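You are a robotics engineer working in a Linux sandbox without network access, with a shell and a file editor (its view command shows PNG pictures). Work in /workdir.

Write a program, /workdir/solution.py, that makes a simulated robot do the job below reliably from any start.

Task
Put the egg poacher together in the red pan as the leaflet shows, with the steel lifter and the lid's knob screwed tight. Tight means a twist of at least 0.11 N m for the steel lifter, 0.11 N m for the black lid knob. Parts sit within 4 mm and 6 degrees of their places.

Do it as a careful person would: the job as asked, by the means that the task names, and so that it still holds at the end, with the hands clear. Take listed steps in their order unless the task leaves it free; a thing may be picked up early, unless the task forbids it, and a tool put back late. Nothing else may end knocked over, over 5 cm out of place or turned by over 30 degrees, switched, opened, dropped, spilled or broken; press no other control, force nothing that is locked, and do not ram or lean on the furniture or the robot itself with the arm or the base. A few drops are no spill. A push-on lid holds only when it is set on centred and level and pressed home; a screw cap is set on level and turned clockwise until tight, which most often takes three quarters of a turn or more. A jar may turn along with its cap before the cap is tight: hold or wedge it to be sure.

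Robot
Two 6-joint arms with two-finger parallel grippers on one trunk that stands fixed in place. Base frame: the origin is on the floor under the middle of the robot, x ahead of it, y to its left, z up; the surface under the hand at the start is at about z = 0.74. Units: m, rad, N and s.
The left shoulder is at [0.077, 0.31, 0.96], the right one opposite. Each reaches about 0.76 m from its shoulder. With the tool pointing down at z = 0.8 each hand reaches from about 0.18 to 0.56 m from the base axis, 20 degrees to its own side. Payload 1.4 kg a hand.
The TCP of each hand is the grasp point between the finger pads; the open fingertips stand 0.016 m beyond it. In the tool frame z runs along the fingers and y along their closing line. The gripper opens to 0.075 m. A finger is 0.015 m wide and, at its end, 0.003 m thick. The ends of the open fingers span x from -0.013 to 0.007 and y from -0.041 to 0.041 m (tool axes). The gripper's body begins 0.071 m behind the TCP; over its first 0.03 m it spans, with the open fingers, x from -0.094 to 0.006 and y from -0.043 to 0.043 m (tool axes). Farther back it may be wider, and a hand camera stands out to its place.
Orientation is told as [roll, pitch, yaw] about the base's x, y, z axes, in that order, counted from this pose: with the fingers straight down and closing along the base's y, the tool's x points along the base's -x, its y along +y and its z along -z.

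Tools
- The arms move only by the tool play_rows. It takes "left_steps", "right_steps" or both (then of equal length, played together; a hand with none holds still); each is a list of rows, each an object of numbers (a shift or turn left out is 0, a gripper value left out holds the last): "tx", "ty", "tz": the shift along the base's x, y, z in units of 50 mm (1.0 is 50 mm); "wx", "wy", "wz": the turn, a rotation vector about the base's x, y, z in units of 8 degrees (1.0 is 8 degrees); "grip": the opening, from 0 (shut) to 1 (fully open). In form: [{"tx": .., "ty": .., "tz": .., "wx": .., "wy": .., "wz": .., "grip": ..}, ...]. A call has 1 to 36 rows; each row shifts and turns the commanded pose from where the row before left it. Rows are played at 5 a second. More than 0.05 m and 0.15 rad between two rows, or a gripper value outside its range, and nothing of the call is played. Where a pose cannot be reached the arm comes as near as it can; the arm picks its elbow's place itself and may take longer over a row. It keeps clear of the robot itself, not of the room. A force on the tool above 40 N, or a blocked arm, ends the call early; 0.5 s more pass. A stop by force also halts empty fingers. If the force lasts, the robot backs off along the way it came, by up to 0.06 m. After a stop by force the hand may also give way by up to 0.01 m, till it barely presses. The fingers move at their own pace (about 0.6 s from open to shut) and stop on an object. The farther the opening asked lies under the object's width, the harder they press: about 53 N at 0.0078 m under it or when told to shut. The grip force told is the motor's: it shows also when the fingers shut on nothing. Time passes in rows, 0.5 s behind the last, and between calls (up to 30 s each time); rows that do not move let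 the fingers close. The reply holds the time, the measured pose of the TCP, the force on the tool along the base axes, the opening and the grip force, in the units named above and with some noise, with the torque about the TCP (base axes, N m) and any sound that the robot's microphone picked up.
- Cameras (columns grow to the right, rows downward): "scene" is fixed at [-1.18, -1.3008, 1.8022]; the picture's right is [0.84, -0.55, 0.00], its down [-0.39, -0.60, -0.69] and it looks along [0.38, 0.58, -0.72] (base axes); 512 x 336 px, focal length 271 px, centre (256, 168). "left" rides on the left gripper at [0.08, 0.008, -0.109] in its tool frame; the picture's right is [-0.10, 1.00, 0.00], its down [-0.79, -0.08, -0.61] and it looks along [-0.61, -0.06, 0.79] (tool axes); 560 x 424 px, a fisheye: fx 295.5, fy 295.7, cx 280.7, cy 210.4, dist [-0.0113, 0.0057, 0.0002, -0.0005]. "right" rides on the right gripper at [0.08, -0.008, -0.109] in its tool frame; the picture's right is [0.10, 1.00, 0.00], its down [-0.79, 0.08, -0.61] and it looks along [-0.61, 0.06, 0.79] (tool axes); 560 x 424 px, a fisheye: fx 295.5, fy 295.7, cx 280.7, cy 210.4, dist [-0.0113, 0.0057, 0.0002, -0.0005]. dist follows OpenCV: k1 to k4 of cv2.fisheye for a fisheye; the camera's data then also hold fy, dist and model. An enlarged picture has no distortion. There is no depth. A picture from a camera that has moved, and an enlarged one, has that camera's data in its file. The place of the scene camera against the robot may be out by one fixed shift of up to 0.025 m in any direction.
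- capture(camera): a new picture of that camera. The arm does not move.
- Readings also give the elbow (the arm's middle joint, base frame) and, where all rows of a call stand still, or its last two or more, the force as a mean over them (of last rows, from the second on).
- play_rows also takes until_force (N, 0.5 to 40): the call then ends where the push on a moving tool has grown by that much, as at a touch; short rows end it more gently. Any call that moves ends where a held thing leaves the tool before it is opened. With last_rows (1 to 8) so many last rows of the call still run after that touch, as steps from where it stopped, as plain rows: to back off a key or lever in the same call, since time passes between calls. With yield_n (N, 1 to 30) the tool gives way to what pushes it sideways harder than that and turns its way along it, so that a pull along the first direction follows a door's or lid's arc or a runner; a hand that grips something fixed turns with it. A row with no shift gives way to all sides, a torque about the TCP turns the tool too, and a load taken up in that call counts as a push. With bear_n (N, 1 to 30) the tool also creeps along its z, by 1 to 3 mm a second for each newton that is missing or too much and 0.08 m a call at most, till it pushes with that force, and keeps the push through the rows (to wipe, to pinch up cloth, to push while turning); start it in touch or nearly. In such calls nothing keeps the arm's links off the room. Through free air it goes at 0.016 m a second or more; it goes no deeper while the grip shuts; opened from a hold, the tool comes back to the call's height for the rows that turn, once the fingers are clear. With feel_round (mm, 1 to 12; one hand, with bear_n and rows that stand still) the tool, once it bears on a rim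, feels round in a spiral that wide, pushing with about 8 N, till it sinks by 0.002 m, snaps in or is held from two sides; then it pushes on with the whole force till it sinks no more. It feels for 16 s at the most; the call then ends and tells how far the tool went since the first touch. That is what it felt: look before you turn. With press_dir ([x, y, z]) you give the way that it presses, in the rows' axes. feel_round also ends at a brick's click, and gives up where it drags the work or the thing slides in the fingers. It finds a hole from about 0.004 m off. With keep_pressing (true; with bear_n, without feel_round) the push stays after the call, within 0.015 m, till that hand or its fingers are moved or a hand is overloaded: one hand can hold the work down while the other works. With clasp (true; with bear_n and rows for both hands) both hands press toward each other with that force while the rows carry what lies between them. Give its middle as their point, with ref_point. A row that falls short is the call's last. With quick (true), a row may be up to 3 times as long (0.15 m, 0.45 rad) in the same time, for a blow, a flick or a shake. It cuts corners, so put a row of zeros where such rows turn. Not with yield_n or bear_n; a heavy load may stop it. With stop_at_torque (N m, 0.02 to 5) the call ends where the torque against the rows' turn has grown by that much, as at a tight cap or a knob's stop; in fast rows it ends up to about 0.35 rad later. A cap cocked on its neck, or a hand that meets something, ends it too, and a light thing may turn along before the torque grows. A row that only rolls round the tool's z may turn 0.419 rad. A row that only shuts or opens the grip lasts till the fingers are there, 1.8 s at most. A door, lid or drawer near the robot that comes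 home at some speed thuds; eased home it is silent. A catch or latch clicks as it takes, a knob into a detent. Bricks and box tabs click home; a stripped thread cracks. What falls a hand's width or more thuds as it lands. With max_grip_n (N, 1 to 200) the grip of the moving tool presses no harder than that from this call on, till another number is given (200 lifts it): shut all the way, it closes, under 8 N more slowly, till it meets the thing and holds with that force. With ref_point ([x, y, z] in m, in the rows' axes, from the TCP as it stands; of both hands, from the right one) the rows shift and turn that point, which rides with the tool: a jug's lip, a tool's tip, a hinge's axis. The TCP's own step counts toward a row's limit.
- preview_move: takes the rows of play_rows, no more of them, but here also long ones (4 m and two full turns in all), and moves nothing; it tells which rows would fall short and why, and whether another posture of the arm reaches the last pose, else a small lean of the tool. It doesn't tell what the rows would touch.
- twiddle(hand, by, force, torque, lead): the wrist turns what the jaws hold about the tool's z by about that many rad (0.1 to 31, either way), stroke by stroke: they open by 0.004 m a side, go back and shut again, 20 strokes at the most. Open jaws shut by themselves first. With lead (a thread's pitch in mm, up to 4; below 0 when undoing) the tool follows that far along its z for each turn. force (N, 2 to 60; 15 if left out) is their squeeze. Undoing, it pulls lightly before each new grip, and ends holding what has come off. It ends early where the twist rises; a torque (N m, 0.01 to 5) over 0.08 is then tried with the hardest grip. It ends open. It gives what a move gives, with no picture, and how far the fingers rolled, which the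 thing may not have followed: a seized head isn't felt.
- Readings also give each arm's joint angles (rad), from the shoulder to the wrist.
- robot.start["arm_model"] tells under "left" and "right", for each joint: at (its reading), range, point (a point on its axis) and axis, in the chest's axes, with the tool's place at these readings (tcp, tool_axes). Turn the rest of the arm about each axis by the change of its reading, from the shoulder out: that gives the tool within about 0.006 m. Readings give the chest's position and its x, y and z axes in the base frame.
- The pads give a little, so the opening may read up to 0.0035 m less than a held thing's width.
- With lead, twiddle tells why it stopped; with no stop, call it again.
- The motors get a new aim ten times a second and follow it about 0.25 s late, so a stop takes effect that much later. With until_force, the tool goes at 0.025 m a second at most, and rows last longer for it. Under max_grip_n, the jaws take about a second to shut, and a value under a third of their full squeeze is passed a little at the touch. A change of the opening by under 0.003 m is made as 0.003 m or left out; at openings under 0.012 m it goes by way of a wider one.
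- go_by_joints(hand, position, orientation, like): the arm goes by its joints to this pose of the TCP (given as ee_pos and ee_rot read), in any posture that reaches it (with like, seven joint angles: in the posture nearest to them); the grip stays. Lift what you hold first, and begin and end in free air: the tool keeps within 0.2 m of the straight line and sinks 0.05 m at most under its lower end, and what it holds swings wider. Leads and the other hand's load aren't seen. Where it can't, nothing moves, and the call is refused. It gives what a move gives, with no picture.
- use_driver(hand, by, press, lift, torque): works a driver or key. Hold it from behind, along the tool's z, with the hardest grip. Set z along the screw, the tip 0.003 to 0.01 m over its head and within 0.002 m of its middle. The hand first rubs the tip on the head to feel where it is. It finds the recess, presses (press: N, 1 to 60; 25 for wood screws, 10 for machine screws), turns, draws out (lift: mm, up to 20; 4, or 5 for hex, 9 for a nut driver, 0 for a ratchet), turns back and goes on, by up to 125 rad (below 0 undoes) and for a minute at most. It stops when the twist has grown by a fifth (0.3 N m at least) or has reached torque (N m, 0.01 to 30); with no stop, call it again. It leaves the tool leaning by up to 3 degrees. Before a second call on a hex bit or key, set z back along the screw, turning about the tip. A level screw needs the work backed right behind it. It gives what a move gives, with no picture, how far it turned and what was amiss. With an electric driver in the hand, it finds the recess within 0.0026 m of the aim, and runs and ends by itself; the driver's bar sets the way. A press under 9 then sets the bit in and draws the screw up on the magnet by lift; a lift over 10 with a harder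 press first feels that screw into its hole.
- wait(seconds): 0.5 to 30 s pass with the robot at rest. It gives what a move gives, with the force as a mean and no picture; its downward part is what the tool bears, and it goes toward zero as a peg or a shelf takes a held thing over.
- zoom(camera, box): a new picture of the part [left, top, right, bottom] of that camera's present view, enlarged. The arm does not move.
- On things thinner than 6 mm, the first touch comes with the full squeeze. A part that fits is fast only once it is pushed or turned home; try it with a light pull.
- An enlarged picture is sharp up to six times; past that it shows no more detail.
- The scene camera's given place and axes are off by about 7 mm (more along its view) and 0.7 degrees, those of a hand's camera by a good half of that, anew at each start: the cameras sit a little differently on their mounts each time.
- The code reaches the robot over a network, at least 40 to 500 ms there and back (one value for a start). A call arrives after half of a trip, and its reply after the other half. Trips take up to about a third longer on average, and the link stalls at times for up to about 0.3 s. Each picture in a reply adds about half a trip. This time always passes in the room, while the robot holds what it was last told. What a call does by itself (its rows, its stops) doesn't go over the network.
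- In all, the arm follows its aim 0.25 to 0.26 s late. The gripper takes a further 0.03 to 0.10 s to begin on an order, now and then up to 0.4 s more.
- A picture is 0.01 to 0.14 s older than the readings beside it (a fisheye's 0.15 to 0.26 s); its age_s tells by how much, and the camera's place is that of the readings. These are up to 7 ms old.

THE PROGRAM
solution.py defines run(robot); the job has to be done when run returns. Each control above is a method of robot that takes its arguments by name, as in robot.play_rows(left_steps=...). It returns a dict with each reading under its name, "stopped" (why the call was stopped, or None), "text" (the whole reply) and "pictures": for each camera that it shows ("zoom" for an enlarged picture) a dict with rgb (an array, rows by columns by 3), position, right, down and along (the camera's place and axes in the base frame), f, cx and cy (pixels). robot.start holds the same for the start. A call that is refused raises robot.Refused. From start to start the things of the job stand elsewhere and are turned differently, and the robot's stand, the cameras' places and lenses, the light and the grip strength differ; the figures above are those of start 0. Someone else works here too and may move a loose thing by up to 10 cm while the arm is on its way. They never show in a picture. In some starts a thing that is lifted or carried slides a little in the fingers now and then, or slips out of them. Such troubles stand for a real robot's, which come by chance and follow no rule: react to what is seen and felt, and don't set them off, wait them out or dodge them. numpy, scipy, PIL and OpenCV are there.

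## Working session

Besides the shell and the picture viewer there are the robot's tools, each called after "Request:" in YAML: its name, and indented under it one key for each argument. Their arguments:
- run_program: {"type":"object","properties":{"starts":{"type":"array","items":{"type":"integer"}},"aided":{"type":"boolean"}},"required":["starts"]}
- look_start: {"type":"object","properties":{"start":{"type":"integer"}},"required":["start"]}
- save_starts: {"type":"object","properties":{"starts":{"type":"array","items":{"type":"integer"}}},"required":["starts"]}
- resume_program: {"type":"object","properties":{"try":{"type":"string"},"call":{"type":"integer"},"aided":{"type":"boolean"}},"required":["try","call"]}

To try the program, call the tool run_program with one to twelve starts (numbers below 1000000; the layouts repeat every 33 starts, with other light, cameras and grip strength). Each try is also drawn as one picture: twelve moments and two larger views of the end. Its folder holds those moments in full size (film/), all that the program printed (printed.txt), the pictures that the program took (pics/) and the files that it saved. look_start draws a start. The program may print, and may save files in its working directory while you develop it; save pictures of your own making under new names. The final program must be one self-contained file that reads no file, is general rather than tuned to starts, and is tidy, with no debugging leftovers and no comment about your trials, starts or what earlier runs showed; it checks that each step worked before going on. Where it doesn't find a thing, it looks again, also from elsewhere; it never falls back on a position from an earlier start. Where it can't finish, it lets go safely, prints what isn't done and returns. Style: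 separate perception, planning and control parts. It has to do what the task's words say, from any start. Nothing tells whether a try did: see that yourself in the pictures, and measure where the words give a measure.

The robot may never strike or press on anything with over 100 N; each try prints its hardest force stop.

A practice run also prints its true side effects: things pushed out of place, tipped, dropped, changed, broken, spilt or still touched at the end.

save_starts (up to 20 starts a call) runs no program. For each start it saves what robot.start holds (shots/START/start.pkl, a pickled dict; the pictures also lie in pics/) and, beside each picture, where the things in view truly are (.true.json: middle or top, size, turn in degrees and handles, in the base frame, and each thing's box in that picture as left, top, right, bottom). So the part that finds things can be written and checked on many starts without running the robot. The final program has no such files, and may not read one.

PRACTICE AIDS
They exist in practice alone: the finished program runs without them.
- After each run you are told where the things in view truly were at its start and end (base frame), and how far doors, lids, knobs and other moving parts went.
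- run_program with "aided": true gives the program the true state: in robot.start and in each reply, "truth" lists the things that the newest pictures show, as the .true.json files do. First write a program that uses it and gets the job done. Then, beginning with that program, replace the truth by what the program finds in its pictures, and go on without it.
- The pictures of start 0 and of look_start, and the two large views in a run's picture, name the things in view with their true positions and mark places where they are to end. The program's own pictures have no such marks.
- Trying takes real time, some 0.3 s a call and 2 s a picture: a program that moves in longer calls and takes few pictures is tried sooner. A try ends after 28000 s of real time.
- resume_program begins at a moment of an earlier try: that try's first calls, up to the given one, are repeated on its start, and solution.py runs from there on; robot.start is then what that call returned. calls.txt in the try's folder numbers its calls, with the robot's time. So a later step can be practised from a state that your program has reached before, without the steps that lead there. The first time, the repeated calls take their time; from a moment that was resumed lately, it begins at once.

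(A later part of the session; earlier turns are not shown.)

```bash
cd /workdir; cat src/e_find.py src/e_world.py
```

```text
# ---- Finding things on the table -----------------------------------------------------

MAP_STEP = 2 * MM
MAP = level_grid(MAP_STEP, (0.0, 0.9), (-0.7, 0.84))


def map_cells(points):
    """The rows and columns of the map under these points."""
    cells = np.rint((points[..., :2] - MAP[0, 0, :2]) / MAP_STEP).astype(int)
    return tuple(np.moveaxis(np.clip(cells, 0, np.array(MAP.shape[:2]) - 1), -1, 0))


def pooled(views, z, feature, hiders=(), kind=np.float32):
    """A map of a feature of the pictures on the level z: its mean over those that see each spot."""
    total, count = np.zeros(MAP.shape[:2], kind), np.full(MAP.shape[:2], 0.5, np.float32)
    for view in views:
        window = tuple(slice(*ends) for ends in map_cells(view.eye + np.array([[-0.45], [0.45]])))
        image, valid = top_view(view, MAP[window] + z * Z, hiders)
        valid = erode(valid, 5)
        total[window] += feature(image, valid) * valid
        count[window] += valid
    return total / count


def busyness(image, valid):
    """Large where edges of several directions lie close together, as on a small thing."""
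    squares = squared_slopes(image) * valid
    edges = squares / np.sqrt(abs(squares) + 0.1)
    return blur(abs(edges), 4) - np.hypot(blur(edges.real, 4), blur(edges.imag, 4))


def peaks(response, count, spacing):
    """The cells of the highest local maxima of a map."""
    cells = np.argwhere((response == ndimage.maximum_filter(response, int(spacing / MAP_STEP))) & (response > 0))
    return cells[np.argsort(-response[tuple(cells.T)])[:count]]


def trace_guesses(shape, views, height, levels, yaws, allowed):
    """Upright poses at which the edges on the table match those that a large thing has at one height."""
    points, tangents = shape.outline(np.eye(4), 3 * Z)
    level = (abs(points[:, 2] - height) < 2 * MM) & (abs(tangents[:, 2]) < 0.1)
    spectra = []
    for yaw in yaws:
        trace = np.zeros(MAP.shape[:2], np.complex64)
        cells = np.rint(transform(spin(Z, yaw), points[level])[:, :2] / MAP_STEP).astype(int)
        trace[tuple(cells.T)] = -np.exp(2j * (heading(tangents[level]) + yaw))
        spectra.append(fft.fft2(trace).conj())
    found = []
    for z in levels:
        edges = fft.fft2(pooled(views, z + height, lambda image, _: edginess(image), kind=np.complex64))
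        responses = np.array([blur(fft.ifft2(edges * spectrum).real, 1) for spectrum in spectra])
        found += [(responses[:, i, j].max(), shift(MAP[i, j] + z * Z) @ spin(Z, yaws[responses[:, i, j].argmax()]))
                  for i, j in peaks(responses.max(0) * allowed, 4, 0.05)]
    return best_of(found, 5)


def views_of(shape, pose, views, others, count=5):
    """The nearest views that show a thing's middle."""
    if len(views) == 1:
        return views
    centre = shape.centre(pose)[None]
    showing = [view for view in views if shape.radius > 0.05 and view.sees(transform(pose, shape.sparse)).mean() > 0.4
               or view.sees(centre)[0] and not any(o.shape.hides(o.pose, centre, view.eye)[0] for o in others)]
    return sorted(showing, key=lambda view: length(view.eye - centre[0]))[:count]


def scan(shape, pose, views, offsets):
    """How well a thing's outline runs along the pictures' edges when it is shifted by each offset."""
    total, centre = np.zeros(len(offsets)), shape.centre(pose)
    for view in views:
        points, tangents = shape.outline(pose, view.eye)
        uv, normals = view.edge_pixels(points[::1 + len(points) // 50], tangents[::1 + len(points) // 50])
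        edges = sample(view.edges, uv + (view.project(centre + offsets) - view.project(centre))[:, None])
        doubled = np.c_[normals[:, 1] ** 2 - normals[:, 0] ** 2, 2 * normals.prod(1)]
        total += (edges * doubled).sum(-1).mean(-1)
    return total / (len(views) + 0.5)


def spot_guesses(shape, spot, views):
    """The poses at rest near a spot on the ground that best match the pictures' edges, some for each tilt."""
    steps, guesses = np.arange(-20, 21, 2), []
    offsets = lattice(steps, steps, (0, 5, 10) if len(views) > 1 else (5,)) * MM
    for lean in shape.tilts:
        poses = shape.resting(spot, spin(Z, around(1 + int(15.5 * np.sin(lean)))) @ spin(Y, lean))
        scans = [scan(shape, pose, views, offsets) for pose in poses]
        guesses += best_of([(s.max(), shift(offsets[s.argmax()]) @ pose) for s, pose in zip(scans, poses)], 1 + len(poses) // 8)
    return guesses


def best_spin(shape, pose, views, others, limit=np.pi):
    """The pose turned about its own axis, within a limit, if its marks are clearly better found so."""
    options, fine = [], np.arange(-2, 3) * 1.2 * DEG
    for angle in wrap(np.arange(0, shape.period, 6 * DEG), shape.period) if shape.marks else ():
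        if abs(angle) <= limit:
            evidence = Evidence(shape, pose @ spin(Z, angle), views, 8 * MM, others, marks_only=True)
            surplus = evidence.surplus(np.outer(fine, np.r_[0, 0, 0, axis_of(pose)]))
            options.append((surplus.max() + SPIN_BIAS * (angle == 0), (angle + fine[surplus.argmax()]) * (angle != 0)))
    return pose @ spin(Z, best_of(options, 1)[0]) if options else pose


SPIN_BIAS = 4


def best_fit(shape, guesses, views, others):
    """The best pose that comes of several rough guesses, and its score."""
    spread, rough, fine = np.repeat([5 * MM, min(12 * DEG, 8 * MM / shape.radius)], 3), [], [(None, 0)]
    for pose in guesses:
        pose, score = fit(shape, pose, views_of(shape, pose, views, others), spread, others, (8 * MM, 4 * MM))
        rough.append((score, pose))
    tried = []
    for pose in best_of(rough, 3):
        if not any(apart(pose, p) < 4 * MM and axis_of(pose) @ axis_of(p) > 0.99 for p in tried):
            tried.append(pose)
            showing = views_of(shape, pose, views, others)
            fine.append(fit(shape, best_spin(shape, pose, showing, others), showing, spread, others, (4 * MM, 2 * MM)))
    return max(fine, key=lambda entry: entry[1])


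# ---- What is known of the table ------------------------------------------------------

SEEN_WELL, SURE = 0.45, 0.6  # scores of a fit: enough where a thing is expected, and enough anywhere

# How far a thing may be from its expected pose: along x, y and z, and turned about them.
ROUGHLY, AT_REST, HELD = np.array([(5, 5, 5, 6, 6, 6), (3, 3, 1.2, 1, 1, 3), (1, 1, 1, 1.5, 1.5, 1.5)]) * np.repeat([MM, DEG], 3)


@dataclass(eq=False)
class Thing:
    shape: Shape
    pose: np.ndarray = None  # None while it isn't found
    candidates: list = field(default_factory=list)  # poses that need a closer look

    @property
    def centre(self):
        return self.shape.centre(self.pose)


def shadow(points, margin=0.0):
    """The cells of the map under a convex body."""
    mask = np.zeros(MAP.shape[:2], np.uint8)
    cv2.fillConvexPoly(mask, cv2.convexHull(np.int32(np.stack(map_cells(points)[::-1], -1))), 1)
    return dilate(mask > 0, 1 + 2 * int(margin / MAP_STEP))


def cloud_of(thing):
    return transform(thing.pose, thing.shape.cloud)


def spun_like(shape, pose, reference):
    """Among the poses at which a thing looks the same, the one nearest to a reference."""
    turn = yaw_of(inverse(pose) @ reference)
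    return pose @ spin(Z, turn - wrap(turn, shape.period) if shape.period else turn)


class World:
    """The things of the job and the ground that they lie on."""

    def __init__(self):
        self.pan, self.leaflet, self.plate, self.lid, self.knob, self.lifter = (
            Thing(shape) for shape in (PAN, LEAFLET, PLATE, LID, KNOB, LIFTER))
        self.boards, self.cups = [Thing(BOARD) for _ in range(2)], [Thing(CUP) for _ in range(4)]
        self.things = [self.pan, self.leaflet, *self.boards, self.plate, self.lid, *self.cups, self.knob, self.lifter]
        self.assembly = {self.pan: np.eye(4)}  # what is put together so far, with its pose in the pan's frame
        self.table = self.cloth = self.rack = np.zeros(MAP.shape[:2], bool)

    def known(self, *but):
        return [t for t in self.things if t.pose is not None and t.shape is not BOARD and t not in but]

    def loose(self, *but):
        """The things that may be moved, each by itself."""
        return [t for t in self.things if t.shape not in (BOARD, LEAFLET) and t not in but
                and (t is self.pan or t not in self.assembly)]

    def mount(self, thing, pose):
        self.assembly[thing], thing.pose = inverse(self.pan.pose) @ pose, pose

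    def move(self, thing, pose):
        """Notes a thing's pose. What is put together moves as one, but the plate may turn in the pan."""
        if thing not in self.assembly:
            thing.pose = pose
            return
        pan = levelled(pose) if thing is self.pan else shift(place_of(pose) - place_of(thing.pose)) @ self.pan.pose
        turn = spin(Z, yaw_of(pose) - yaw_of(thing.pose) if thing is self.plate else 0.0)
        for member, local in self.assembly.items():
            self.assembly[member] = local if member is self.pan else turn @ local
            member.pose = pan @ self.assembly[member]

    def ground(self):
        """The height of the table and the boards, over the map."""
        ground = np.full(MAP.shape[:2], TABLE_Z, np.float32)
        for board in self.boards:
            if board.pose is not None:
                ground[shadow(cloud_of(board))] = TABLE_Z + 10 * MM
        return ground

    def heights(self, *but):
        """The height of everything but some things, over the map."""
        heights = self.ground() + 9 * MM * self.rack + 45 * MM * self.cloth
        for thing in self.known(*but):
            points = cloud_of(thing)
            np.maximum.at(heights, map_cells(points), points[:, 2])
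        return heights

    def looks(self, thing):
        """The shape that a thing shows; the rims of the cups in the plate count as part of that."""
        cups = [cup for cup in self.cups if cup in self.assembly and thing is self.plate]
        rims = [Lathe(CUP_RIM, 5, inverse(thing.pose) @ cup.pose) for cup in cups]
        return Shape(PLATE.name, PLATE.solids + rims) if rims else thing.shape

    def fit(self, thing, views, spread, pose=None):
        """The thing's pose near where it is expected, and the score of that."""
        limit = np.minimum(spread, np.repeat([1, 2 * spread[0] / thing.shape.radius], 3))
        reaches = np.geomspace(2.4 * spread[0], 1.5 * MM, 3)
        return fit(self.looks(thing), thing.pose if pose is None else pose, views, limit, self.known(thing), reaches)

    def grounded(self, thing, eye):
        """The pose of a small part, whose distance is hard to see, slid along the line of sight onto the ground."""
        points, ray = cloud_of(thing), thing.centre - eye
        gap = (points[:, 2] - self.ground()[map_cells(points)]).min()
        return shift(-ray / ray[2] * gap * (thing.shape in (LIFTER, KNOB) and abs(gap) < 8 * MM)) @ thing.pose

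    def measure(self, thing, view, spread):
        """A thing's pose in one picture and its score: the expected pose refined, unless another fits clearly better."""
        shape, others = self.looks(thing), self.known(thing)
        pose, score = self.fit(thing, [view], spread, self.grounded(thing, view.eye) if spread is AT_REST else None)
        other, rival = best_fit(shape, [thing.pose, best_spin(shape, thing.pose, [view], others)], [view], others)
        if rival > score + len(shape.outline(pose, view.eye)[0]) ** -0.5:
            return spun_like(thing.shape, other, thing.pose), rival
        return pose, score

    def map_all(self, views):
        """Finds the table's top by its wood, cloth by its red checks, and all things."""
        wood = erode(pooled(views, TABLE_Z, lambda image, _: coloured(image, *WOOD)) > 0.45, 7)
        labels, _ = ndimage.label(wood)
        sizes = np.bincount(labels.ravel())[labels]
        self.table = shadow(MAP[wood & (sizes > 0.3 * sizes[wood].max(initial=0))])
        for thing in self.things[:2]:
            self.search(thing, views)
        red = pooled(views, TABLE_Z + 0.015, lambda image, _: coloured(image, *RED), self.known()) > 0.2
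        for thing in self.things[2:6]:
            self.search(thing, views)
        self.cloth = dilate(red, 29) & self.table
        for thing in self.things[:6]:
            if thing.pose is not None:
                self.cloth &= ~shadow(cloud_of(thing), 0.04 * (thing in self.things[:2]))
        for thing in self.things[6:]:
            self.search(thing, views)
        if self.plate.pose is not None:
            self.rack = shadow(cloud_of(self.plate))

    def free_for(self, shape):
        """The cells of the map at which the middle of a thing may lie."""
        free = dilate(self.table, 15) & ~self.cloth
        for other in self.things:
            if other.pose is not None and (other.shape is not BOARD or shape is BOARD):
                free &= ~shadow(cloud_of(other), 0.1 * (shape is BOARD))
        return free

    def guesses(self, shape, views):
        """Rough poses at which a thing may lie, in groups by their spot, and how much each spot stands out."""
        free, grounds = self.free_for(shape), TABLE_Z + np.array([0, 10, 20]) * MM
        traces = {PAN: (RIM, grounds[:1], [0], free),
                  LEAFLET: (0, grounds[:1], np.arange(-30, 30, 1.5) * DEG, erode(self.table, 61)),
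                  BOARD: (10 * MM, grounds[:1], np.arange(-45, 45, 2) * DEG, free),
                  PLATE: (PLATE_TOP, grounds, np.arange(0, 90, 10) * DEG, free),
                  LID: (10 * MM, grounds[:2], [0], free)}
        if shape in traces:
            yield trace_guesses(shape, views, *traces[shape]), 1
            return
        feature, count = (lambda image, _: coloured(image, *YELLOW), 2) if shape is CUP else (busyness, 6)
        response = blur(pooled(views, TABLE_Z + shape.middle[2] + 2 * MM, feature, self.known()), 4) * free
        for i, j in peaks(response, count, 0.04):
            spot = MAP[i, j] + TABLE_Z * Z
            showing = views_of(shape, shape.resting(spot, np.eye(4)), views, self.known())
            yield spot_guesses(shape, spot, showing), response[i, j] / response.max()

    def search(self, thing, views, former=None):
        """Looks for a thing where it was and all over the table; unless it is sure, the candidates are kept."""
        found = []
        for guesses, weight in itertools.chain([([former], 1)] * (former is not None), self.guesses(thing.shape, views)):
            pose, score = best_fit(thing.shape, guesses, views, self.known())
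            found += [(score + 0.2 * weight, pose)] * int(score > 0.25)
            if score > SURE + 0.1:
                break
        thing.candidates = [] if max([merit for merit, _ in found], default=0) > SURE + 0.15 else best_of(found, 5)
        for pose in best_of(found, 1):
            self.move(thing, pose if former is None or thing is not self.pan else spun_like(PAN, pose, former))
        return max([merit for merit, _ in found], default=0)

    def refind(self, thing, wide, close):
        """Finds how a part lies that is about where it was thought, from a wide and an enlarged picture."""
        shape, others, guesses = thing.shape, self.known(thing), [thing.pose]
        if len(shape.tilts) > 1 and self.fit(thing, [close], ROUGHLY)[1] < 0.75:
            guesses += spot_guesses(shape, np.r_[thing.centre[:2], cloud_of(thing)[:, 2].min() - 5 * MM], [wide])
        pose, score = best_fit(shape, guesses, [close], others)
        if score >= SEEN_WELL:
            self.move(thing, spun_like(shape, pose, thing.pose))
            self.move(thing, self.measure(thing, close, AT_REST)[0])
        return score

    def update(self, views, *but):
        """Checks that the loose things are where they were, and looks for those that aren't."""
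        lost = {thing: None for thing in self.loose(*but) if thing.pose is None}
        for thing in [t for t in self.loose(*but) if t not in lost]:
            showing = views_of(thing.shape, thing.pose, views, self.known(thing))
            pose, score = self.fit(thing, showing, ROUGHLY)
            if score > SURE:
                self.move(thing, pose)
            elif len(showing) > 1:
                lost[thing] = thing.pose
        for thing in list(lost) + list(self.assembly) * (self.pan in lost):
            thing.pose = None
        for thing in [t for t in self.things if t in lost]:
            self.search(thing, views, lost[thing])

    def doubted(self, view, *but):
        """The loose things near the hand that a view ought to show, but doesn't."""
        doubted = []
        for thing in self.loose(*but):
            if thing.pose is not None and apart(thing.pose, view.tool) < 0.13 + thing.shape.radius:
                points, _ = thing.shape.outline(thing.pose, view.eye)
                hidden = [other.shape.hides(other.pose, points, view.eye) for other in self.known(thing)]
                if (view.sees(points) & ~np.any(hidden, 0)).mean() > 0.6 and self.fit(thing, [view], ROUGHLY)[1] < 0.4:
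                    doubted.append(thing)
        return doubted
```

```bash
cd /workdir; cat src/f_plan.py src/g_control.py
```

```text
# ======================================================================================
# Planning
# ======================================================================================

def finger_points(opening):
    """Points on the lower part of both fingers, in the tool frame."""
    points = []
    for z in np.r_[16:-9:-4, -9:-41:-7.7]:
        near, far, thick = (np.interp(-z, -FINGER[:, 0], FINGER[:, k]) for k in (1, 2, 3))
        across = np.linspace(near, far, 5 if z > -10 else 8)
        points.append(lattice(across, np.outer((1, -1), opening / 2 / MM + np.array([0, thick])).ravel(), (z,)))
    return np.vstack(points) * MM


def body_points(opening):
    """Points on the rest of the hand: the fingers' heels, the body, the camera and the wrist."""
    wide = max(45, opening / 2 / MM + 25)
    blocks = (((-46, -wide, -54), (8, wide, -42)), ((-94, -wide, -100), (9, wide, -54)),
              ((-94, -68, -170), (9, 68, -100)), ((10, -20, -135), (90, 20, -102)), ((90, -20, -135), (102, 20, -116)), ((-90, -45, -215), (2, 45, -170)))
    return np.vstack([Block(low, high, 20).surface(22 * MM) for low, high in blocks])


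class Relief:
    """How high things stand over each cell of the map."""

    def __init__(self, heights):
        self.heights, self._widened = heights.astype(np.float32), {}

    def clearance(self, poses, points, margin):
        """For each pose, how far its points stay above everything that lies within a margin of them."""
        if margin not in self._widened:
            size = 1 + 2 * round(margin / MAP_STEP)
            disc = cv2.getStructuringElement(cv2.MORPH_ELLIPSE, (size + 2, size + 2))[1:-1, 1:-1]
            self._widened[margin] = cv2.dilate(self.heights, disc.copy())
        gaps = [np.zeros(0)]
        for k in range(0, len(poses), 500):
            placed = transform(poses[k:k + 500].astype(np.float32), points.astype(np.float32))
            gaps.append((placed[..., 2] - self._widened[margin][map_cells(placed)]).min(-1))
        return np.concatenate(gaps)


def route(model, heights, start, goal, points):
    """Joint angles that take the tool from the angles start to the pose goal, as low as is safe for its points."""
    relief, end = Relief(np.maximum(heights, TABLE_Z + 0.05)), model.nearest_joints(goal, 0.75)
    line = model.tool(np.linspace(start, end, 30))
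    for altitude in np.arange(TABLE_Z, 1.12, 0.01):
        across = model.nearest_joints(raised(line, np.maximum(altitude - line[:, 2, 3], 0)), 0.75)
        if relief.clearance(model.tool(across), points, 20 * MM).min() > 15 * MM:
            return np.r_[np.linspace(start, across[0], 8), across, np.linspace(across[-1], end, 8)]
    raise Mishap("there is no free way for the hand")


def viewing_pose(side, point):
    """A tool pose from which the hand's camera has a good view of a point on the table."""
    away = (point - ARM_BASE[side]) * [1, 1, 0]
    distance = np.clip(length(away) + 0.01, 0.28, 0.55)
    pitch = np.interp(length(away), (0.2, 0.4, 0.65), (-5, 10, 30)) * DEG
    return tool_pose(np.r_[(ARM_BASE[side] + distance * unit(away))[:2], TABLE_Z + 0.14], heading(away), pitch)


# ---- Grasps --------------------------------------------------------------------------

def tips_at(r, z):
    """The pads' place, for each pitch, that keeps the fingertips at a height."""
    return lambda pitch: np.outer(z + 5 * np.cos(pitch) + 7.4 * abs(np.sin(pitch)), Z) + r * X


def pads_at(z):
    return lambda pitch: np.outer(np.full(len(pitch), z), Z)


class Grip:
    """A way to hold a part, given in mm and degrees, with its tool poses in the part's frame.

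    The poses have a row for each pitch and a column for each turn about the part's axis.
    A roll of 90 closes the fingers along that axis.
    """

    def __init__(self, pads, width, opening, force, pitches, turns=range(0, 360, 15), roll=0, cost=0.0):
        self.width, self.opening, self.force, self.cost = width * MM, opening * MM, force, cost
        pitches, turns = np.array(pitches)[:, None] * DEG, np.array(turns) * DEG
        self.poses = shift(pads(pitches)[:, None] * MM) @ spin(Z, turns) @ spin(X, roll * DEG) @ tool_pose(0 * Z, 0, pitches)
        self.fingers, self.body = finger_points(self.opening), body_points(self.opening)

    def holds(self, opening):
        return abs(opening - self.width) < 2.5 * MM + 0.12 * self.width


ANY_PITCH, FROM_ABOVE, FROM_BELOW = range(-180, 180, 5), range(-30, 51, 5), np.r_[-180:-115:5, 120:180:5]
GRIPS = {
    PLATE: [Grip(tips_at(0, 4.1), 4.5, 22, 200, FROM_ABOVE)],
    LID: [Grip(tips_at(0, 31), 4.5, 22, 200, FROM_ABOVE)],
    LIFTER: [Grip(pads_at(25), 22.5, 38, 40, ANY_PITCH),
             Grip(pads_at(8), 16.5, 31, 40, FROM_BELOW, cost=2),
             Grip(pads_at(17), 32.5, 47, 30, [0], range(0, 360, 5), roll=90, cost=2)],
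    KNOB: [Grip(pads_at(27), 38, 55, 40, ANY_PITCH),
           Grip(pads_at(8), 22, 35, 40, FROM_BELOW, cost=1),
           Grip(pads_at(17), 32.5, 53, 30, [0], range(0, 360, 5), roll=90, cost=4)],
    CUP: [Grip(tips_at(25.5, 32.5), 15, 27, 20, FROM_ABOVE, turns=(0, 180)),
          Grip(pads_at(28), 63, 75, 10, range(-180, 180, 5), range(0, 360, 10), cost=8),
          Grip(pads_at(12), 49, 75, 10, FROM_BELOW, cost=8)],
}
HOVER = 35 * MM
STROKE_STEP = 5 * DEG


def backed_off(tools, distance):
    """The tool poses moved upward without a shift along the fingers' closing line."""
    closing = tools[..., :3, 1]
    return shift(distance * unit(Z - closing * closing[..., 2:])) @ tools


def upright_frame(shape, pose):
    """The pose, for a round part turned about its axis so that its y lies level."""
    axis = axis_of(pose)
    return pose if shape.period else shift(place_of(pose)) @ spin(Z, heading(axis)) @ spin(Y, tilt(pose))


class Rater:
    """Rates tool poses by how easily an arm reaches them and by how much room the hand has there."""

    def __init__(self, heights, models):
        beside_trunk = (abs(MAP[..., 1]) < 0.4) * np.select([MAP[..., 0] < 0.12, MAP[..., 0] < 0.15], [1.1, 0.86])
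        self.relief, self.models = Relief(np.maximum(heights, beside_trunk)), models

    def rate(self, side, grip, tools):
        """The cost of each of an array of tool poses; infinite where it can't be used."""
        costs = np.full(tools.shape[:-2], np.inf)
        index = np.argwhere((tools[..., 2, 2] < -np.cos(56 * DEG)) & (abs(tools[..., 2, 1]) < np.sin(32 * DEG)))
        q = self.models[side].joints(tools[tuple(index.T)])
        reached = (leeway(q) > 0.1) & (q[:, 2] > 0.68)
        index, q = index[reached], q[reached]
        poses = tools[tuple(index.T)]
        cost = 25 * (np.clip(q[:, 2], 1.2, 2.4) - q[:, 2]) ** 2 + q[:, 4] ** 2 + 0.3 * q[:, 5] ** 2 + grip.cost \
            + 4 * (1 + poses[:, 2, 2]) + 8 * poses[:, 2, 1] ** 2
        hover = backed_off(poses, HOVER)
        q = self.models[side].joints(hover)
        cost[(leeway(q) < 0.07) | (q[:, 2] < 0.55)] = np.inf
        for at, points, margin, gap, penalty in (
                (poses, grip.fingers, 2, 1, np.inf), (poses, grip.body, 12, 3, np.inf), (hover, grip.fingers, 4, 1, np.inf),
                (poses, grip.fingers, 4, 1, 3), (poses, grip.fingers, 8, 1, 1), (poses, grip.body, 20, 10, 1.5)):
            left = np.flatnonzero(np.isfinite(cost))
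            cost[left[self.relief.clearance(at[left], points, margin * MM) < gap * MM]] += penalty
        costs[tuple(index.T)] = cost
        return costs


# ---- From where a part lies to where it belongs --------------------------------------

@dataclass(eq=False)
class Place:
    """Where a part can be set down: on a base, relative to that, or else on the table."""
    local: np.ndarray
    hover: float = 15 * MM  # how far above it the part is still free of everything
    base: Thing = None
    cost: float = 0.0
    fall: float = 0.0  # how far above it the part is let go

    @property
    def pose(self):
        return self.local if self.base is None else levelled(self.base.pose) @ self.local

    @property
    def release(self):
        return raised(self.pose, self.fall)


HOP = 12  # the cost of picking a part up once more


def stopovers(world, thing, random):
    """Random places on free, flat ground, at which a part can be left to take it again otherwise."""
    shape, ground = thing.shape, world.ground()
    flat = (cv2.morphologyEx(ground, cv2.MORPH_GRADIENT, np.ones((3, 3))) < 3 * MM) & erode(world.table, 21)
    free = (world.heights(thing) - ground < 3 * MM) & ~world.cloth & ~world.rack
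    flat, free = (ndimage.distance_transform_edt(mask, MAP_STEP) for mask in (flat, free))
    near = np.minimum(*(length((MAP - base)[..., :2]) for base in ARM_BASE.values())) < 0.55
    cells = np.argwhere((flat > 0.7 * shape.radius + 15 * MM) & (free > shape.radius + 15 * MM) & near)
    places = []
    for i, j in random.permutation(cells)[:{PLATE: 60, LID: 120}.get(shape, 240)]:
        lean = 0 if random.random() < 0.6 or len(shape.tilts) == 1 else shape.tilts[1]
        pose = shape.resting(MAP[i, j] + ground[i, j] * Z, spin(Z, random.uniform(0, 2 * np.pi)) @ spin(Y, lean))
        places.append(Place(pose, cost=2 * apart(pose, thing.pose) + 3 * (lean > 0) + 3 * np.exp(-30 * (free[i, j] - shape.radius))))
    return places


class Planner:
    """Chooses the grasps and stopovers that bring a part to one of its goals at the least cost."""

    def __init__(self, world, thing, goals, models, random, whim=0.0):
        self.world, self.shape, self.goals = world, thing.shape, goals
        self.random, self.whim = random.integers(1 << 30), whim
        self.rater = Rater(world.heights(thing), models)
        self.places = goals + stopovers(world, thing, random)
        self.releases = np.array([place.release for place in self.places])
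        self.ways = list(itertools.product(SIDES, GRIPS[thing.shape]))
        at = {way: self._pooled(self._place_costs(*way, way[1].poses)) for way in self.ways}
        self.rest = np.array([place.cost if place in goals else np.inf for place in self.places])
        for _ in range(5):
            self.onward = {way: (at[way] + self.rest[:, None, None]).min(0) for way in self.ways}
            from_there = np.min([(at[way] + self.onward[way]).min((1, 2)) for way in self.ways], 0)
            self.rest[len(goals):] = (HOP + from_there + [place.cost for place in self.places])[len(goals):]

    def _pooled(self, costs):
        """For a round part, the turn about its axis is free each time."""
        return costs if self.shape.period else costs.min(-1, keepdims=True)

    def _place_costs(self, side, grip, grasps):
        costs = self.rater.rate(side, grip, self.releases[:, None, None] @ grasps)
        if self.shape in (LIFTER, KNOB):
            pitch = np.arctan2(-grasps[..., 2, 0], -grasps[..., 2, 2])
            costs[:len(self.goals)] += np.where(abs(pitch - 13 * DEG) < 26 * DEG, 8 * (pitch - 20 * DEG) ** 2, np.inf)
        return costs

    def grasp(self, pose):
        """The best way to pick the part up at a pose: its cost, the side, the grip and the tool pose in the part's frame."""
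        frame, options, random = upright_frame(self.shape, pose), [], np.random.default_rng(self.random)
        sunk = np.clip(-Relief(self.world.ground()).clearance(frame[None], self.shape.sparse, 0)[0], 0, 3 * MM)
        skews = (0, 10, -10, 20, -20) if self.shape in (LIFTER, KNOB) and np.sin(tilt(pose)) > 0.9 else (0,)
        for (side, grip), skew in itertools.product(self.ways, skews):
            pads = shift(place_of(frame @ grip.poses @ shift(PAD)))
            tools = pads @ spin(Z, skew * DEG) @ inverse(pads) @ frame @ grip.poses
            costs = self.rater.rate(side, grip, raised(tools, sunk)) + self.onward[side, grip] + (skew / 5) ** 2
            costs += self.whim * (random.random() + random.random(costs.shape[1]))
            best = np.unravel_index(costs.argmin(), costs.shape)
            options.append((costs[best], side, grip, inverse(pose) @ tools[best]))
        return min(options, key=lambda option: option[0])

    def placing(self, side, grip, held, aside=False):
        """The best place for the part as it sits in the hand, or the best stopover, and the tool pose there."""
        grasps = spin(Z, around(1 if self.shape.period else 36)[None]) @ inverse(held)
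        if not self.shape.period:
            grasps = spin(Z, -heading(inverse(held)[:3, 1]) + np.pi / 2) @ grasps
        costs = self._place_costs(side, grip, grasps)[:, 0] + np.minimum(self.rest, 1000)[:, None]
        costs[:len(self.goals) * aside] = np.inf
        if not np.isfinite(costs.min(initial=np.inf)):
            raise Mishap(f"there is no place for the {self.shape.name} as it is held")
        place, turn = np.unravel_index(costs.argmin(), costs.shape)
        return self.places[place], self.releases[place] @ grasps[0, turn]


def plan_strokes(world, screw, models):
    """The side and the tool poses, in the screw's frame, of the best clockwise stroke on its head."""
    grip, rater, options = GRIPS[screw.shape][0], Rater(world.heights(screw), models), []
    pitches, turns = np.arange(0, 41, 5) * DEG, np.arange(0, 2 * np.pi - 1e-6, STROKE_STEP)
    grasps = tool_pose(place_of(grip.poses[0, 0] @ shift(PAD)), turns, pitches[:, None])
    for side in SIDES:
        costs = rater.rate(side, grip, shift(place_of(screw.pose)) @ grasps)
        for count in range(7, 30, 2):
            worst = ndimage.maximum_filter1d(costs, count, mode="wrap") + 120 / count
            pitch, turn = np.unravel_index(worst.argmin(), worst.shape)
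            options.append((worst[pitch, turn], side, grasps[pitch, (turn + count // 2 - np.arange(count)) % len(turns)]))
    cost, side, stroke = min(options, key=lambda option: option[0])
    if not np.isfinite(cost):
        raise Mishap(f"no hand can turn the {screw.shape.name}")
    return side, stroke


def seats(world, thing):
    """The places where a part belongs. The screwed parts stop short of them, where their threads begin."""
    if thing is world.plate:
        turns = yaw_of(world.pan.pose) + around(4) - yaw_of(thing.pose)
        return [Place(shift(LEDGE * Z) @ spin(Z, a), 36 * MM, world.pan, abs(wrap(turn))) for a, turn in zip(around(4), turns)]
    if thing is world.lifter:
        return [Place(shift((PLATE_TOP + 7 * MM) * Z), 13 * MM, world.plate)]
    if thing is world.lid:
        return [Place(shift((RIM - LID_LIP) * Z), 18 * MM, world.pan)]
    if thing is world.knob:
        return [Place(shift((LID_TOP + 3 * MM) * Z), 17 * MM, world.lid)]
    places = [Place(shift(hole + (PLATE_TOP - FLANGE) * Z) @ spin(Z, heading(hole)), 35 * MM - fall, world.plate, cost, fall)
              for hole in HOLES for cost, fall in ((0, 0), (4, 9 * MM))]
    return [p for p in places if all(apart(p.pose, cup.pose) > 0.02 for cup in world.cups if cup in world.assembly)]


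def awkward_first(world, thing, places, models):
    """The holes that a cup held by its tab can hardly reach, if there are any: they need their neighbours empty."""
    rater, grip = Rater(world.heights(thing), models), GRIPS[CUP][0]
    easy = [p for p in places if min(rater.rate(side, grip, p.release @ grip.poses).min() for side in SIDES) < 9]
    return [p for p in places if all(apart(p.pose, other.pose) > 0.02 for other in easy)] or places


# ======================================================================================
# Control
# ======================================================================================

ROW_KEYS = ("tx", "ty", "tz", "wx", "wy", "wz")
ROW_UNITS = np.repeat([0.05, 8 * DEG], 3)
ROWS_IN_A_CALL = 36


class Hand:
    """One arm with its gripper and camera, told where the tool is truly to go."""

    def __init__(self, robot, side):
        self.robot, self.side, self.reply = robot, side, robot.start
        picture = robot.start["pictures"][side]
        self.model = ArmModel(side, inverse(self.read_pose) @ given_pose(picture))
        self.lens = View(picture, self.model, self.opening)
        self.push = 0.0  # the upward force that the arm is set to exert

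    def reading(self, name):
        return np.array(self.reply[f"{self.side}_{name}"], float)

    @property
    def read_pose(self):
        turn = Rotation.from_euler("xyz", self.reading("ee_rot")).as_rotvec()
        return shift(self.reading("ee_pos")) @ rotate(turn) @ TOOL_DOWN

    @property
    def q(self):
        return joints_for(self.side, self.read_pose)

    @property
    def pose(self):
        return self.model.tool(self.q)

    @property
    def opening(self):
        return float(self.reading("grip_width"))

    @property
    def force(self):
        """The force on the tool beyond the one that it is set to bear."""
        return self.reading("ft_force") + self.push * Z

    def play(self, rows, **options):
        """Plays rows; False if the torque asked for ended them. Any other early end is a mishap."""
        try:
            self.reply = self.robot.play_rows(**{f"{self.side}_steps": rows}, **options)
        except self.robot.Refused as refusal:
            raise Mishap(f"a move was refused: {refusal}")
        stopped = self.reply["stopped"]
        if stopped:
            self.push = 0.0
        if stopped and not ("stop_at_torque" in options and "torque grew" in stopped):
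            raise Mishap(stopped)
        return not stopped

    def step(self, steps, opening=None, rest=1, **options):
        """Takes steps of the pose, a row for each, and rests for some rows."""
        rows = [dict(zip(ROW_KEYS, row)) for row in (np.reshape(steps, (-1, 6)) / ROW_UNITS).tolist()] + [{}] * rest
        if opening is not None:
            rows[0] = dict(rows[0], grip=opening / FULL_OPENING)
        return all(self.play(rows[k:k + ROWS_IN_A_CALL], **options) for k in range(0, len(rows), ROWS_IN_A_CALL))

    def _aims(self, q, push):
        return forward(self.side, q + give(self.side, q, push * Z))

    def follow(self, path, pace=0.04, **options):
        """Goes along a finely divided path of joint angles, easing in and out; pace is the longest row."""
        aims = self._aims(path, self.push)
        steps = difference(aims[1:], aims[:-1])
        effort = np.maximum(length(steps[:, :3]) / pace, length(steps[:, 3:]) / min(0.13, 8 * pace))
        progress = np.r_[0, np.cumsum(effort + 1e-9)]
        count = int(progress[-1]) + 3
        speeds = np.minimum(np.minimum(np.arange(count), np.arange(count)[::-1]) + 1, 3)
        marks = np.r_[0, np.cumsum(speeds)] / speeds.sum() * progress[-1]
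        aims = self._aims(np.stack([np.interp(marks, progress, joint) for joint in path.T], -1), self.push)
        return self.step(difference(aims[1:], aims[:-1]), **options)

    def glide(self, pose, pace=0.008, **options):
        """Goes to a pose in a straight line, or as near as the arm easily reaches."""
        line = nudged(self.pose, np.linspace(0, difference(pose, self.pose), 20))
        self.follow(np.r_[[self.q], self.model.nearest_joints(line[1:], 0.55)], pace, **options)

    def settle(self, pose, within=0.5 * MM):
        """Makes up for friction and sag till the tool rests at the pose, or bears on something."""
        for _ in range(8):
            miss = difference(pose, self.pose)
            level, height, turn = length(miss[:2]) > within, abs(miss[2]) > 2 * within, length(miss[3:]) > 0.6 * DEG
            if not (level or height or turn) or length(self.force) > 4.5:
                break
            self.step([np.clip(miss * np.repeat([level, height, turn], [2, 1, 3]), -0.02, 0.02)])

    def approach(self, poses, within=0.5 * MM):
        """Goes from pose to pose, and comes to rest exactly at each."""
        for pose in poses:
            self.glide(pose)
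            self.settle(pose, within)

    def touch_down(self, pose):
        """Lowers what is held to a pose and leaves its weight there; returns how far above the pose it rests."""
        self.glide(pose, pace=0.003)
        self.bear(-1.5)
        height = self.pose[2, 3] - pose[2, 3]
        self.bear(0.0)
        return height

    def bear(self, push):
        """Sets the soft arm to exert an upward force, with none sideways: to carry a weight or, below zero, to press."""
        change = difference(self._aims(self.q, push), self._aims(self.q, self.push))
        count = int(abs(push - self.push) / 3) + 1
        if push != self.push:
            self.push = push
            self.step([change / count] * count)

    def open_to(self, opening):
        self.play([{"grip": min(1.0, opening / FULL_OPENING)}])

    def squeeze(self, force):
        self.play([{"grip": 0.0}, {}, {}], max_grip_n=force)

    def capture(self):
        return View(self.robot.capture(camera=self.side)["pictures"][self.side], self.model, self.opening)

    def zoom_on(self, centre, radius):
        """An enlarged picture of a ball."""
        camera = self.pose @ self.model.mount
        size = np.array(self.lens.rgb.shape[1::-1])
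        half = np.clip(self.lens.f * radius / length(centre - place_of(camera)), 47, size[1] // 2)
        middle = np.clip(self.lens.project(centre, camera), half, size - half)
        reply = self.robot.zoom(camera=self.side, box=[int(edge) for edge in np.r_[middle - half, middle + half]])
        return View(reply["pictures"]["zoom"], self.model, self.opening)
```

```bash
cd /workdir; cat src/h_job.py
```

```text
# ======================================================================================
# The job
# ======================================================================================

# Poses of the left hand, mirrored for the right: the pads' place, and yaw and pitch in degrees.
PARKED = (0.28, 0.44, 0.99, 10, 10)
VIEWPOINTS = ((0.36, 0.5, 0.97, 20, 10), (0.555, 0.42, 0.91, 15, 30), (0.525, 0.1, 0.91, -25, 25),
              (0.36, 0.1, 0.97, -100, 10), (0.36, 0.1, 0.97, -30, 10), (0.36, 0.1, 0.97, 40, 10),
              (0.35, 0.2, 0.91, 70, 25), (0.35, 0.2, 0.91, 70, -20), (0.355, 0.2, 0.89, 0, 30), (0.25, 0.28, 0.99, 0, -5))
MISHAPS_ALLOWED = 4  # in one step
DESCENT = np.array([HOVER, 14 * MM, 1 * MM])  # the heights at which the hand rests on its way to a grasp
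PRESS = 10  # N, keeps the plate or the lid from turning along with its screw
TWIST = 0.18  # N m


def mirrored(side, x, y, z, yaw, pitch):
    sign = 1 if side == "left" else -1
    return tool_pose((x, sign * y, z), sign * yaw * DEG, pitch * DEG)


@dataclass
class Load:
    hand: Hand
    grip: Grip
    thing: Thing
    held: np.ndarray  # the thing's pose in the tool frame


class Job:
    def __init__(self, robot):
        self.hands = {side: Hand(robot, side) for side in SIDES}
        self.world, self.load, self.active = World(), None, None
        self.random, self.mishaps = np.random.default_rng(0), 0

    @property
    def models(self):
        return {side: hand.model for side, hand in self.hands.items()}

    # ---- Moving and looking ----------------------------------------------------------

    def travel(self, hand, pose, opening=None):
        """Takes a hand to a pose over everything; the other hand makes room first."""
        if self.active not in (None, hand):
            self.park()
        self.active, carried = hand, [self.load.thing] if self.load and self.load.hand is hand else []
        points = [finger_points(hand.opening), finger_points(FULL_OPENING), body_points(FULL_OPENING)]
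        points += [transform(self.load.held, thing.shape.sparse) for thing in carried]
        path = route(hand.model, self.world.heights(*carried), hand.q, pose, np.vstack(points))
        hand.follow(path, pace=0.025 if carried else 0.04, opening=opening, rest=2)
        for thing in carried:
            thing.pose = hand.pose @ self.load.held

    def park(self):
        if self.active:
            self.travel(self.active, mirrored(self.active.side, *PARKED))
            self.active = None

    def survey(self, varied):
        """Pictures of the table from all round, by the hands that are free."""
        views = []
        for side, hand in reversed(self.hands.items()):
            if not (self.load and self.load.hand is hand):
                for viewpoint in VIEWPOINTS:
                    change = varied * self.random.uniform((0, -0.03, 0, -20, 0), (0.02, 0.03, 0.02, 20, 5))
                    self.travel(hand, mirrored(side, *viewpoint + change), FULL_OPENING)
                    views.append(hand.capture())
        self.park()
        return views

    def get_bearings(self):
        """Calibrates both arms and finds everything on the table."""
        views = []
        for attempt in range(3):
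            views += self.survey(varied=attempt > 0)
            models, misfit = calibrate(views, self.models)
            if misfit < 2 * MM:
                for side, hand in self.hands.items():
                    hand.model = models[side]
                self.world.map_all(views)
                return self.inspect_candidates()
        raise Mishap("the cameras could not be calibrated")

    def inspect_candidates(self):
        """Takes a closer look at the things that the survey left in doubt."""
        free = [hand for hand in self.hands.values() if not (self.load and self.load.hand is hand)]
        for thing in self.world.loose():
            while thing.candidates:
                self.world.move(thing, thing.candidates.pop(0))
                hand = min(free, key=lambda h: length(thing.centre - ARM_BASE[h.side]))
                self.travel(hand, viewing_pose(hand.side, thing.centre), FULL_OPENING)
                if self.world.refind(thing, hand.capture(), self.zoom_on(hand, thing, 25 * MM)) > SEEN_WELL + 0.05:
                    thing.candidates = []
                elif thing is not self.world.pan:
                    thing.pose = None

    @staticmethod
    def zoom_on(hand, thing, margin):
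        return hand.zoom_on(thing.centre, thing.shape.radius + margin)

    def measure(self, hand, thing, spread=AT_REST, view=None):
        """The thing's pose in an enlarged picture."""
        pose, score = self.world.measure(thing, view or self.zoom_on(hand, thing, 10 * MM), spread)
        if score < SEEN_WELL:
            raise Mishap(f"the {thing.shape.name} isn't where it was expected")
        return pose

    def check_surroundings(self, hand, *but):
        """Makes sure that nothing near the hand has been moved; returns the picture taken for that."""
        view = hand.capture()
        for thing in self.world.doubted(view, *but):
            self.world.move(thing, self.measure(hand, thing))
        return view

    def find_again(self, hand, thing):
        """Finds how a part lies from a first close look."""
        wide = self.check_surroundings(hand, thing)
        close = self.zoom_on(hand, thing, 20 * MM)
        if self.world.refind(thing, wide, close) < SEEN_WELL:
            raise Mishap(f"the {thing.shape.name} isn't where it was seen")

    # ---- Picking up and setting down -------------------------------------------------

    def planner(self, thing, goals):
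        """A planner that, the more has gone wrong, is the more inclined to try other ways."""
        return Planner(self.world, thing, goals, self.models, self.random, 2.0 * max(0, self.mishaps - 1))

    def pick_up(self, thing, planner):
        hand = None
        for _ in range(3):
            cost, side, grip, grasp = planner.grasp(thing.pose)
            if not np.isfinite(cost):
                raise Mishap(f"there is no way to take the {thing.shape.name}")
            if hand is self.hands[side]:
                break
            hand = self.hands[side]
            self.travel(hand, raised(thing.pose @ grasp, 0.1), FULL_OPENING)
            self.find_again(hand, thing)
        self.travel(hand, backed_off(thing.pose @ grasp, HOVER), grip.opening)
        thing.pose = self.measure(hand, thing)
        tool = thing.pose @ grasp
        hand.approach([backed_off(tool, distance) for distance in DESCENT])
        hand.squeeze(grip.force)
        if not grip.holds(hand.opening):
            raise Mishap(f"the fingers missed the {thing.shape.name}")
        self.load = Load(hand, grip, thing, inverse(hand.pose) @ thing.pose)
        hand.bear(thing.shape.weight)
        hand.glide(backed_off(tool, HOVER), rest=2)
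        self.measure_load()

    def measure_load(self):
        """Finds how the part sits between the fingers."""
        hand, thing = self.load.hand, self.load.thing
        if not self.load.grip.holds(hand.opening):
            raise Mishap(f"the {thing.shape.name} has slipped")
        thing.pose = hand.pose @ self.load.held
        thing.pose = self.measure(hand, thing, HELD)
        self.load.held = inverse(hand.pose) @ thing.pose

    def aim(self, place, tool):
        """The tool pose near a planned one that brings the part, as it is held now, to a place."""
        hand, thing = self.load.hand, self.load.thing
        self.measure_load()
        if place.base:
            self.world.move(place.base, self.measure(hand, place.base))
        return spun_like(thing.shape, place.release, tool @ self.load.held) @ inverse(self.load.held)

    def set_down(self, planner, aside=False):
        """Sets the load down at the best place and returns that; what doesn't go in there is put aside."""
        hand, grip, thing = self.load.hand, self.load.grip, self.load.thing
        place, tool = planner.placing(hand.side, grip, self.load.held, aside)
        self.travel(hand, raised(tool, place.hover + 10 * MM))
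        self.check_surroundings(hand, thing)
        for offset in np.array([(0, 0), (0, 0), (1, 0), (-1, 0), (0, 1), (0, -1)]) * 1.3 * MM:
            hand.glide(raised(tool, place.hover), rest=2)
            tool = self.aim(place, tool)
            target = shift(spin(Z, heading(tool[:3, 0]))[:3, :2] @ offset) @ tool
            hand.approach(raised(target, np.linspace(place.hover, 2 * MM, 3)), within=0.35 * MM)
            if place.fall or hand.touch_down(target) < (3.5 if place.base else 8) * MM:
                break
            hand.bear(thing.shape.weight)
        else:
            if not place.base:
                raise Mishap(f"something is in the way of the {thing.shape.name}")
            hand.glide(raised(tool, place.hover), rest=2)
            return self.set_down(planner, aside=True)
        thing.pose = spun_like(thing.shape, place.pose, hand.pose @ self.load.held)
        self.load = None
        hand.open_to(grip.opening)
        hand.glide(backed_off(hand.pose, HOVER), rest=2)
        return place

    def misfit(self, hand, thing, place):
        """The step from a place on a base to where the part is seen."""
        view = hand.zoom_on(place.base.centre, place.base.shape.radius)
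        self.world.move(place.base, self.measure(hand, place.base, view=view))
        thing.pose = self.measure(hand, thing, view=view if thing.shape.radius > 0.05 else None)
        return difference(thing.pose, spun_like(thing.shape, place.pose, thing.pose))

    def put_in(self, thing, goals):
        """Brings a part to one of its goals, if need be by stopovers, and checks that it sits there."""
        for _ in range(7):
            planner = self.planner(thing, goals)
            if not self.load:
                self.pick_up(thing, planner)
            hand, place = self.load.hand, self.set_down(planner)
            if place in goals:
                miss = self.misfit(hand, thing, place)
                if length(miss[:3]) < (5 if thing.shape is LID else 3.5) * MM and length(miss[3:]) < 5 * DEG:
                    return self.world.mount(thing, place.pose)
        raise Mishap(f"the {thing.shape.name} doesn't come to sit in its place")

    # ---- Screwing --------------------------------------------------------------------

    def hover_over(self, screw, base):
        """Takes the hand that can best turn a screw over it; returns the hand and its stroke round the screw."""
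        side, stroke = plan_strokes(self.world, screw, self.models)
        hand, above = self.hands[side], raised(stroke[len(stroke) // 2], HOVER)
        self.travel(hand, shift(place_of(screw.pose)) @ above, GRIPS[screw.shape][0].opening)
        self.world.move(base, self.measure(hand, base))
        self.follow_screw(hand, screw)
        return hand, stroke

    def follow_screw(self, hand, screw):
        """Notes how far a screw has sunk, and how it has shifted with all that it stands on."""
        pose = self.measure(hand, screw)
        self.world.mount(screw, raised(screw.pose, pose[2, 3] - screw.pose[2, 3]))
        self.world.move(screw, pose)

    @staticmethod
    def grip_head(hand, screw, path):
        """Turns the open fingers round a screw's head along a path of grasps, and shuts them on it."""
        tools = shift(place_of(screw.pose)) @ path
        if hand.pose[2, 3] > tools[0, 2, 3] + HOVER / 2:
            hand.approach(raised(tools[0], DESCENT))
        if len(tools) > 1:
            hand.follow(np.r_[[hand.q], hand.model.joints(tools)])
            hand.settle(tools[-1], within=0.8 * MM)
        hand.squeeze(200)
        if not GRIPS[screw.shape][0].holds(hand.opening):
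            raise Mishap(f"the fingers missed the {screw.shape.name}")

    def tighten(self, screw, base, seat):
        """Turns a screw in, stroke by stroke, till a fresh grip can't turn it any farther."""
        hand, stroke = self.hover_over(screw, base)
        reached = len(stroke) // 2
        for count in range(1, int(9 * 2 * np.pi / STROKE_STEP / len(stroke)) + 2):
            self.grip_head(hand, screw, stroke[reached::-1])
            start = hand.pose
            hand.bear(-PRESS)
            free = hand.follow(hand.model.joints(shift(place_of(screw.pose)) @ stroke), rest=2, stop_at_torque=TWIST)
            turned = np.pi / 2 - wrap(yaw_of(hand.pose) - yaw_of(start) + np.pi / 2)
            hand.bear(0.0)
            hand.open_to(GRIPS[screw.shape][0].opening)
            reached = int(np.clip(round(turned / STROKE_STEP), 0, len(stroke) - 1))
            if not free and turned < 20 * DEG:
                break
            if count % 3 == 0:
                self.follow_screw(hand, screw)
        else:
            raise Mishap(f"the {screw.shape.name} doesn't come tight")
        hand.glide(raised(hand.pose, HOVER), rest=2)
        miss = self.misfit(hand, screw, Place(shift(seat * Z), base=base))
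        self.world.mount(screw, raised(base.pose, seat))
        if miss[2] > 2 * MM:
            raise Mishap(f"the {screw.shape.name} sticks before it is home")

    def square_plate(self):
        """Turns the plate back by its tight lifter, as far as it has turned in the pan."""
        world = self.world
        for _ in range(5):
            hand, stroke = self.hover_over(world.lifter, world.plate)
            view = self.zoom_on(hand, world.pan, 0)
            for thing in (world.pan, world.plate):
                world.move(thing, self.measure(hand, thing, view=view))
            skew = wrap(yaw_of(world.plate.pose) - yaw_of(world.pan.pose), PLATE.period)
            if abs(skew) < 1.5 * DEG:
                return
            self.follow_screw(hand, world.lifter)
            half, axis = len(stroke) // 2, shift(place_of(world.lifter.pose))
            self.grip_head(hand, world.lifter, stroke[half:half + 1])
            turn = spin(Z, np.clip(-skew, -half * STROKE_STEP, half * STROKE_STEP))
            hand.approach([axis @ turn @ inverse(axis) @ hand.pose], within=1 * MM)
            hand.open_to(GRIPS[LIFTER][0].opening)
            hand.glide(raised(hand.pose, HOVER))
            world.move(world.plate, world.plate.pose @ turn)
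        raise Mishap("the cup plate doesn't turn into its place")

    # ---- The steps -------------------------------------------------------------------

    def recover(self):
        """After a mishap: gets the hand clear, and looks over the table anew."""
        hand = self.active
        if hand:
            hand.step([], rest=2)
            if self.load and self.load.hand is hand and not self.load.grip.holds(hand.opening):
                self.load.thing.pose, self.load = None, None
            if not (self.load and self.load.hand is hand):
                hand.bear(0.0)
                hand.open_to(hand.opening + 14 * MM * (hand.reading("grip_force") > 3))
            hand.glide(backed_off(hand.pose, 0.05))
        self.park()
        self.world.update(self.survey(varied=True), *[self.load.thing] if self.load else [])
        self.inspect_candidates()

    def persist(self, step):
        for self.mishaps in range(MISHAPS_ALLOWED + 1):
            try:
                if self.mishaps:
                    self.recover()
                return step()
            except Mishap as mishap:
                print(f"{mishap}; looking again")
        raise Mishap("there were too many mishaps")

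    def require(self, *things):
        for thing in things:
            if thing.pose is None:
                raise Mishap(f"the {thing.shape.name} isn't to be seen")

    def fit_part(self, thing):
        self.require(self.world.pan, thing)
        self.put_in(thing, seats(self.world, thing))

    def fit_cup(self):
        """Puts in the cup that is easiest to bring to a free hole."""
        world = self.world
        cups = [self.load.thing] if self.load else [cup for cup in world.cups if cup not in world.assembly]
        self.require(world.pan, *cups)
        goals = awkward_first(world, cups[0], seats(world, cups[0]), self.models)
        cup = min(cups, key=lambda c: self.planner(c, goals).grasp(c.pose)[0])
        self.put_in(cup, goals)

    def steps(self):
        world = self.world
        return [("put the cup plate into the pan", lambda: self.fit_part(world.plate)),
                ("set the steel lifter on its stud", lambda: self.fit_part(world.lifter)),
                ("screw the steel lifter tight", lambda: self.tighten(world.lifter, world.plate, PLATE_TOP)),
                ("square the cup plate in the pan", self.square_plate),
                *[(f"put in cup {number}", self.fit_cup) for number in range(1, 5)],
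                ("put the lid on", lambda: self.fit_part(world.lid)),
                ("set the knob on its stud", lambda: self.fit_part(world.knob)),
                ("screw the knob tight", lambda: self.tighten(world.knob, world.lid, LID_TOP))]


def run(robot):
    job = Job(robot)
    to_do = job.steps()
    try:
        job.get_bearings()
        while to_do:
            job.persist(to_do[0][1])
            to_do.pop(0)
        job.park()
        print("The egg poacher is put together.")
    except Mishap as mishap:
        print(f"Stopped, as {mishap}. Still to do: {'; '.join(name for name, _ in to_do)}.")
```

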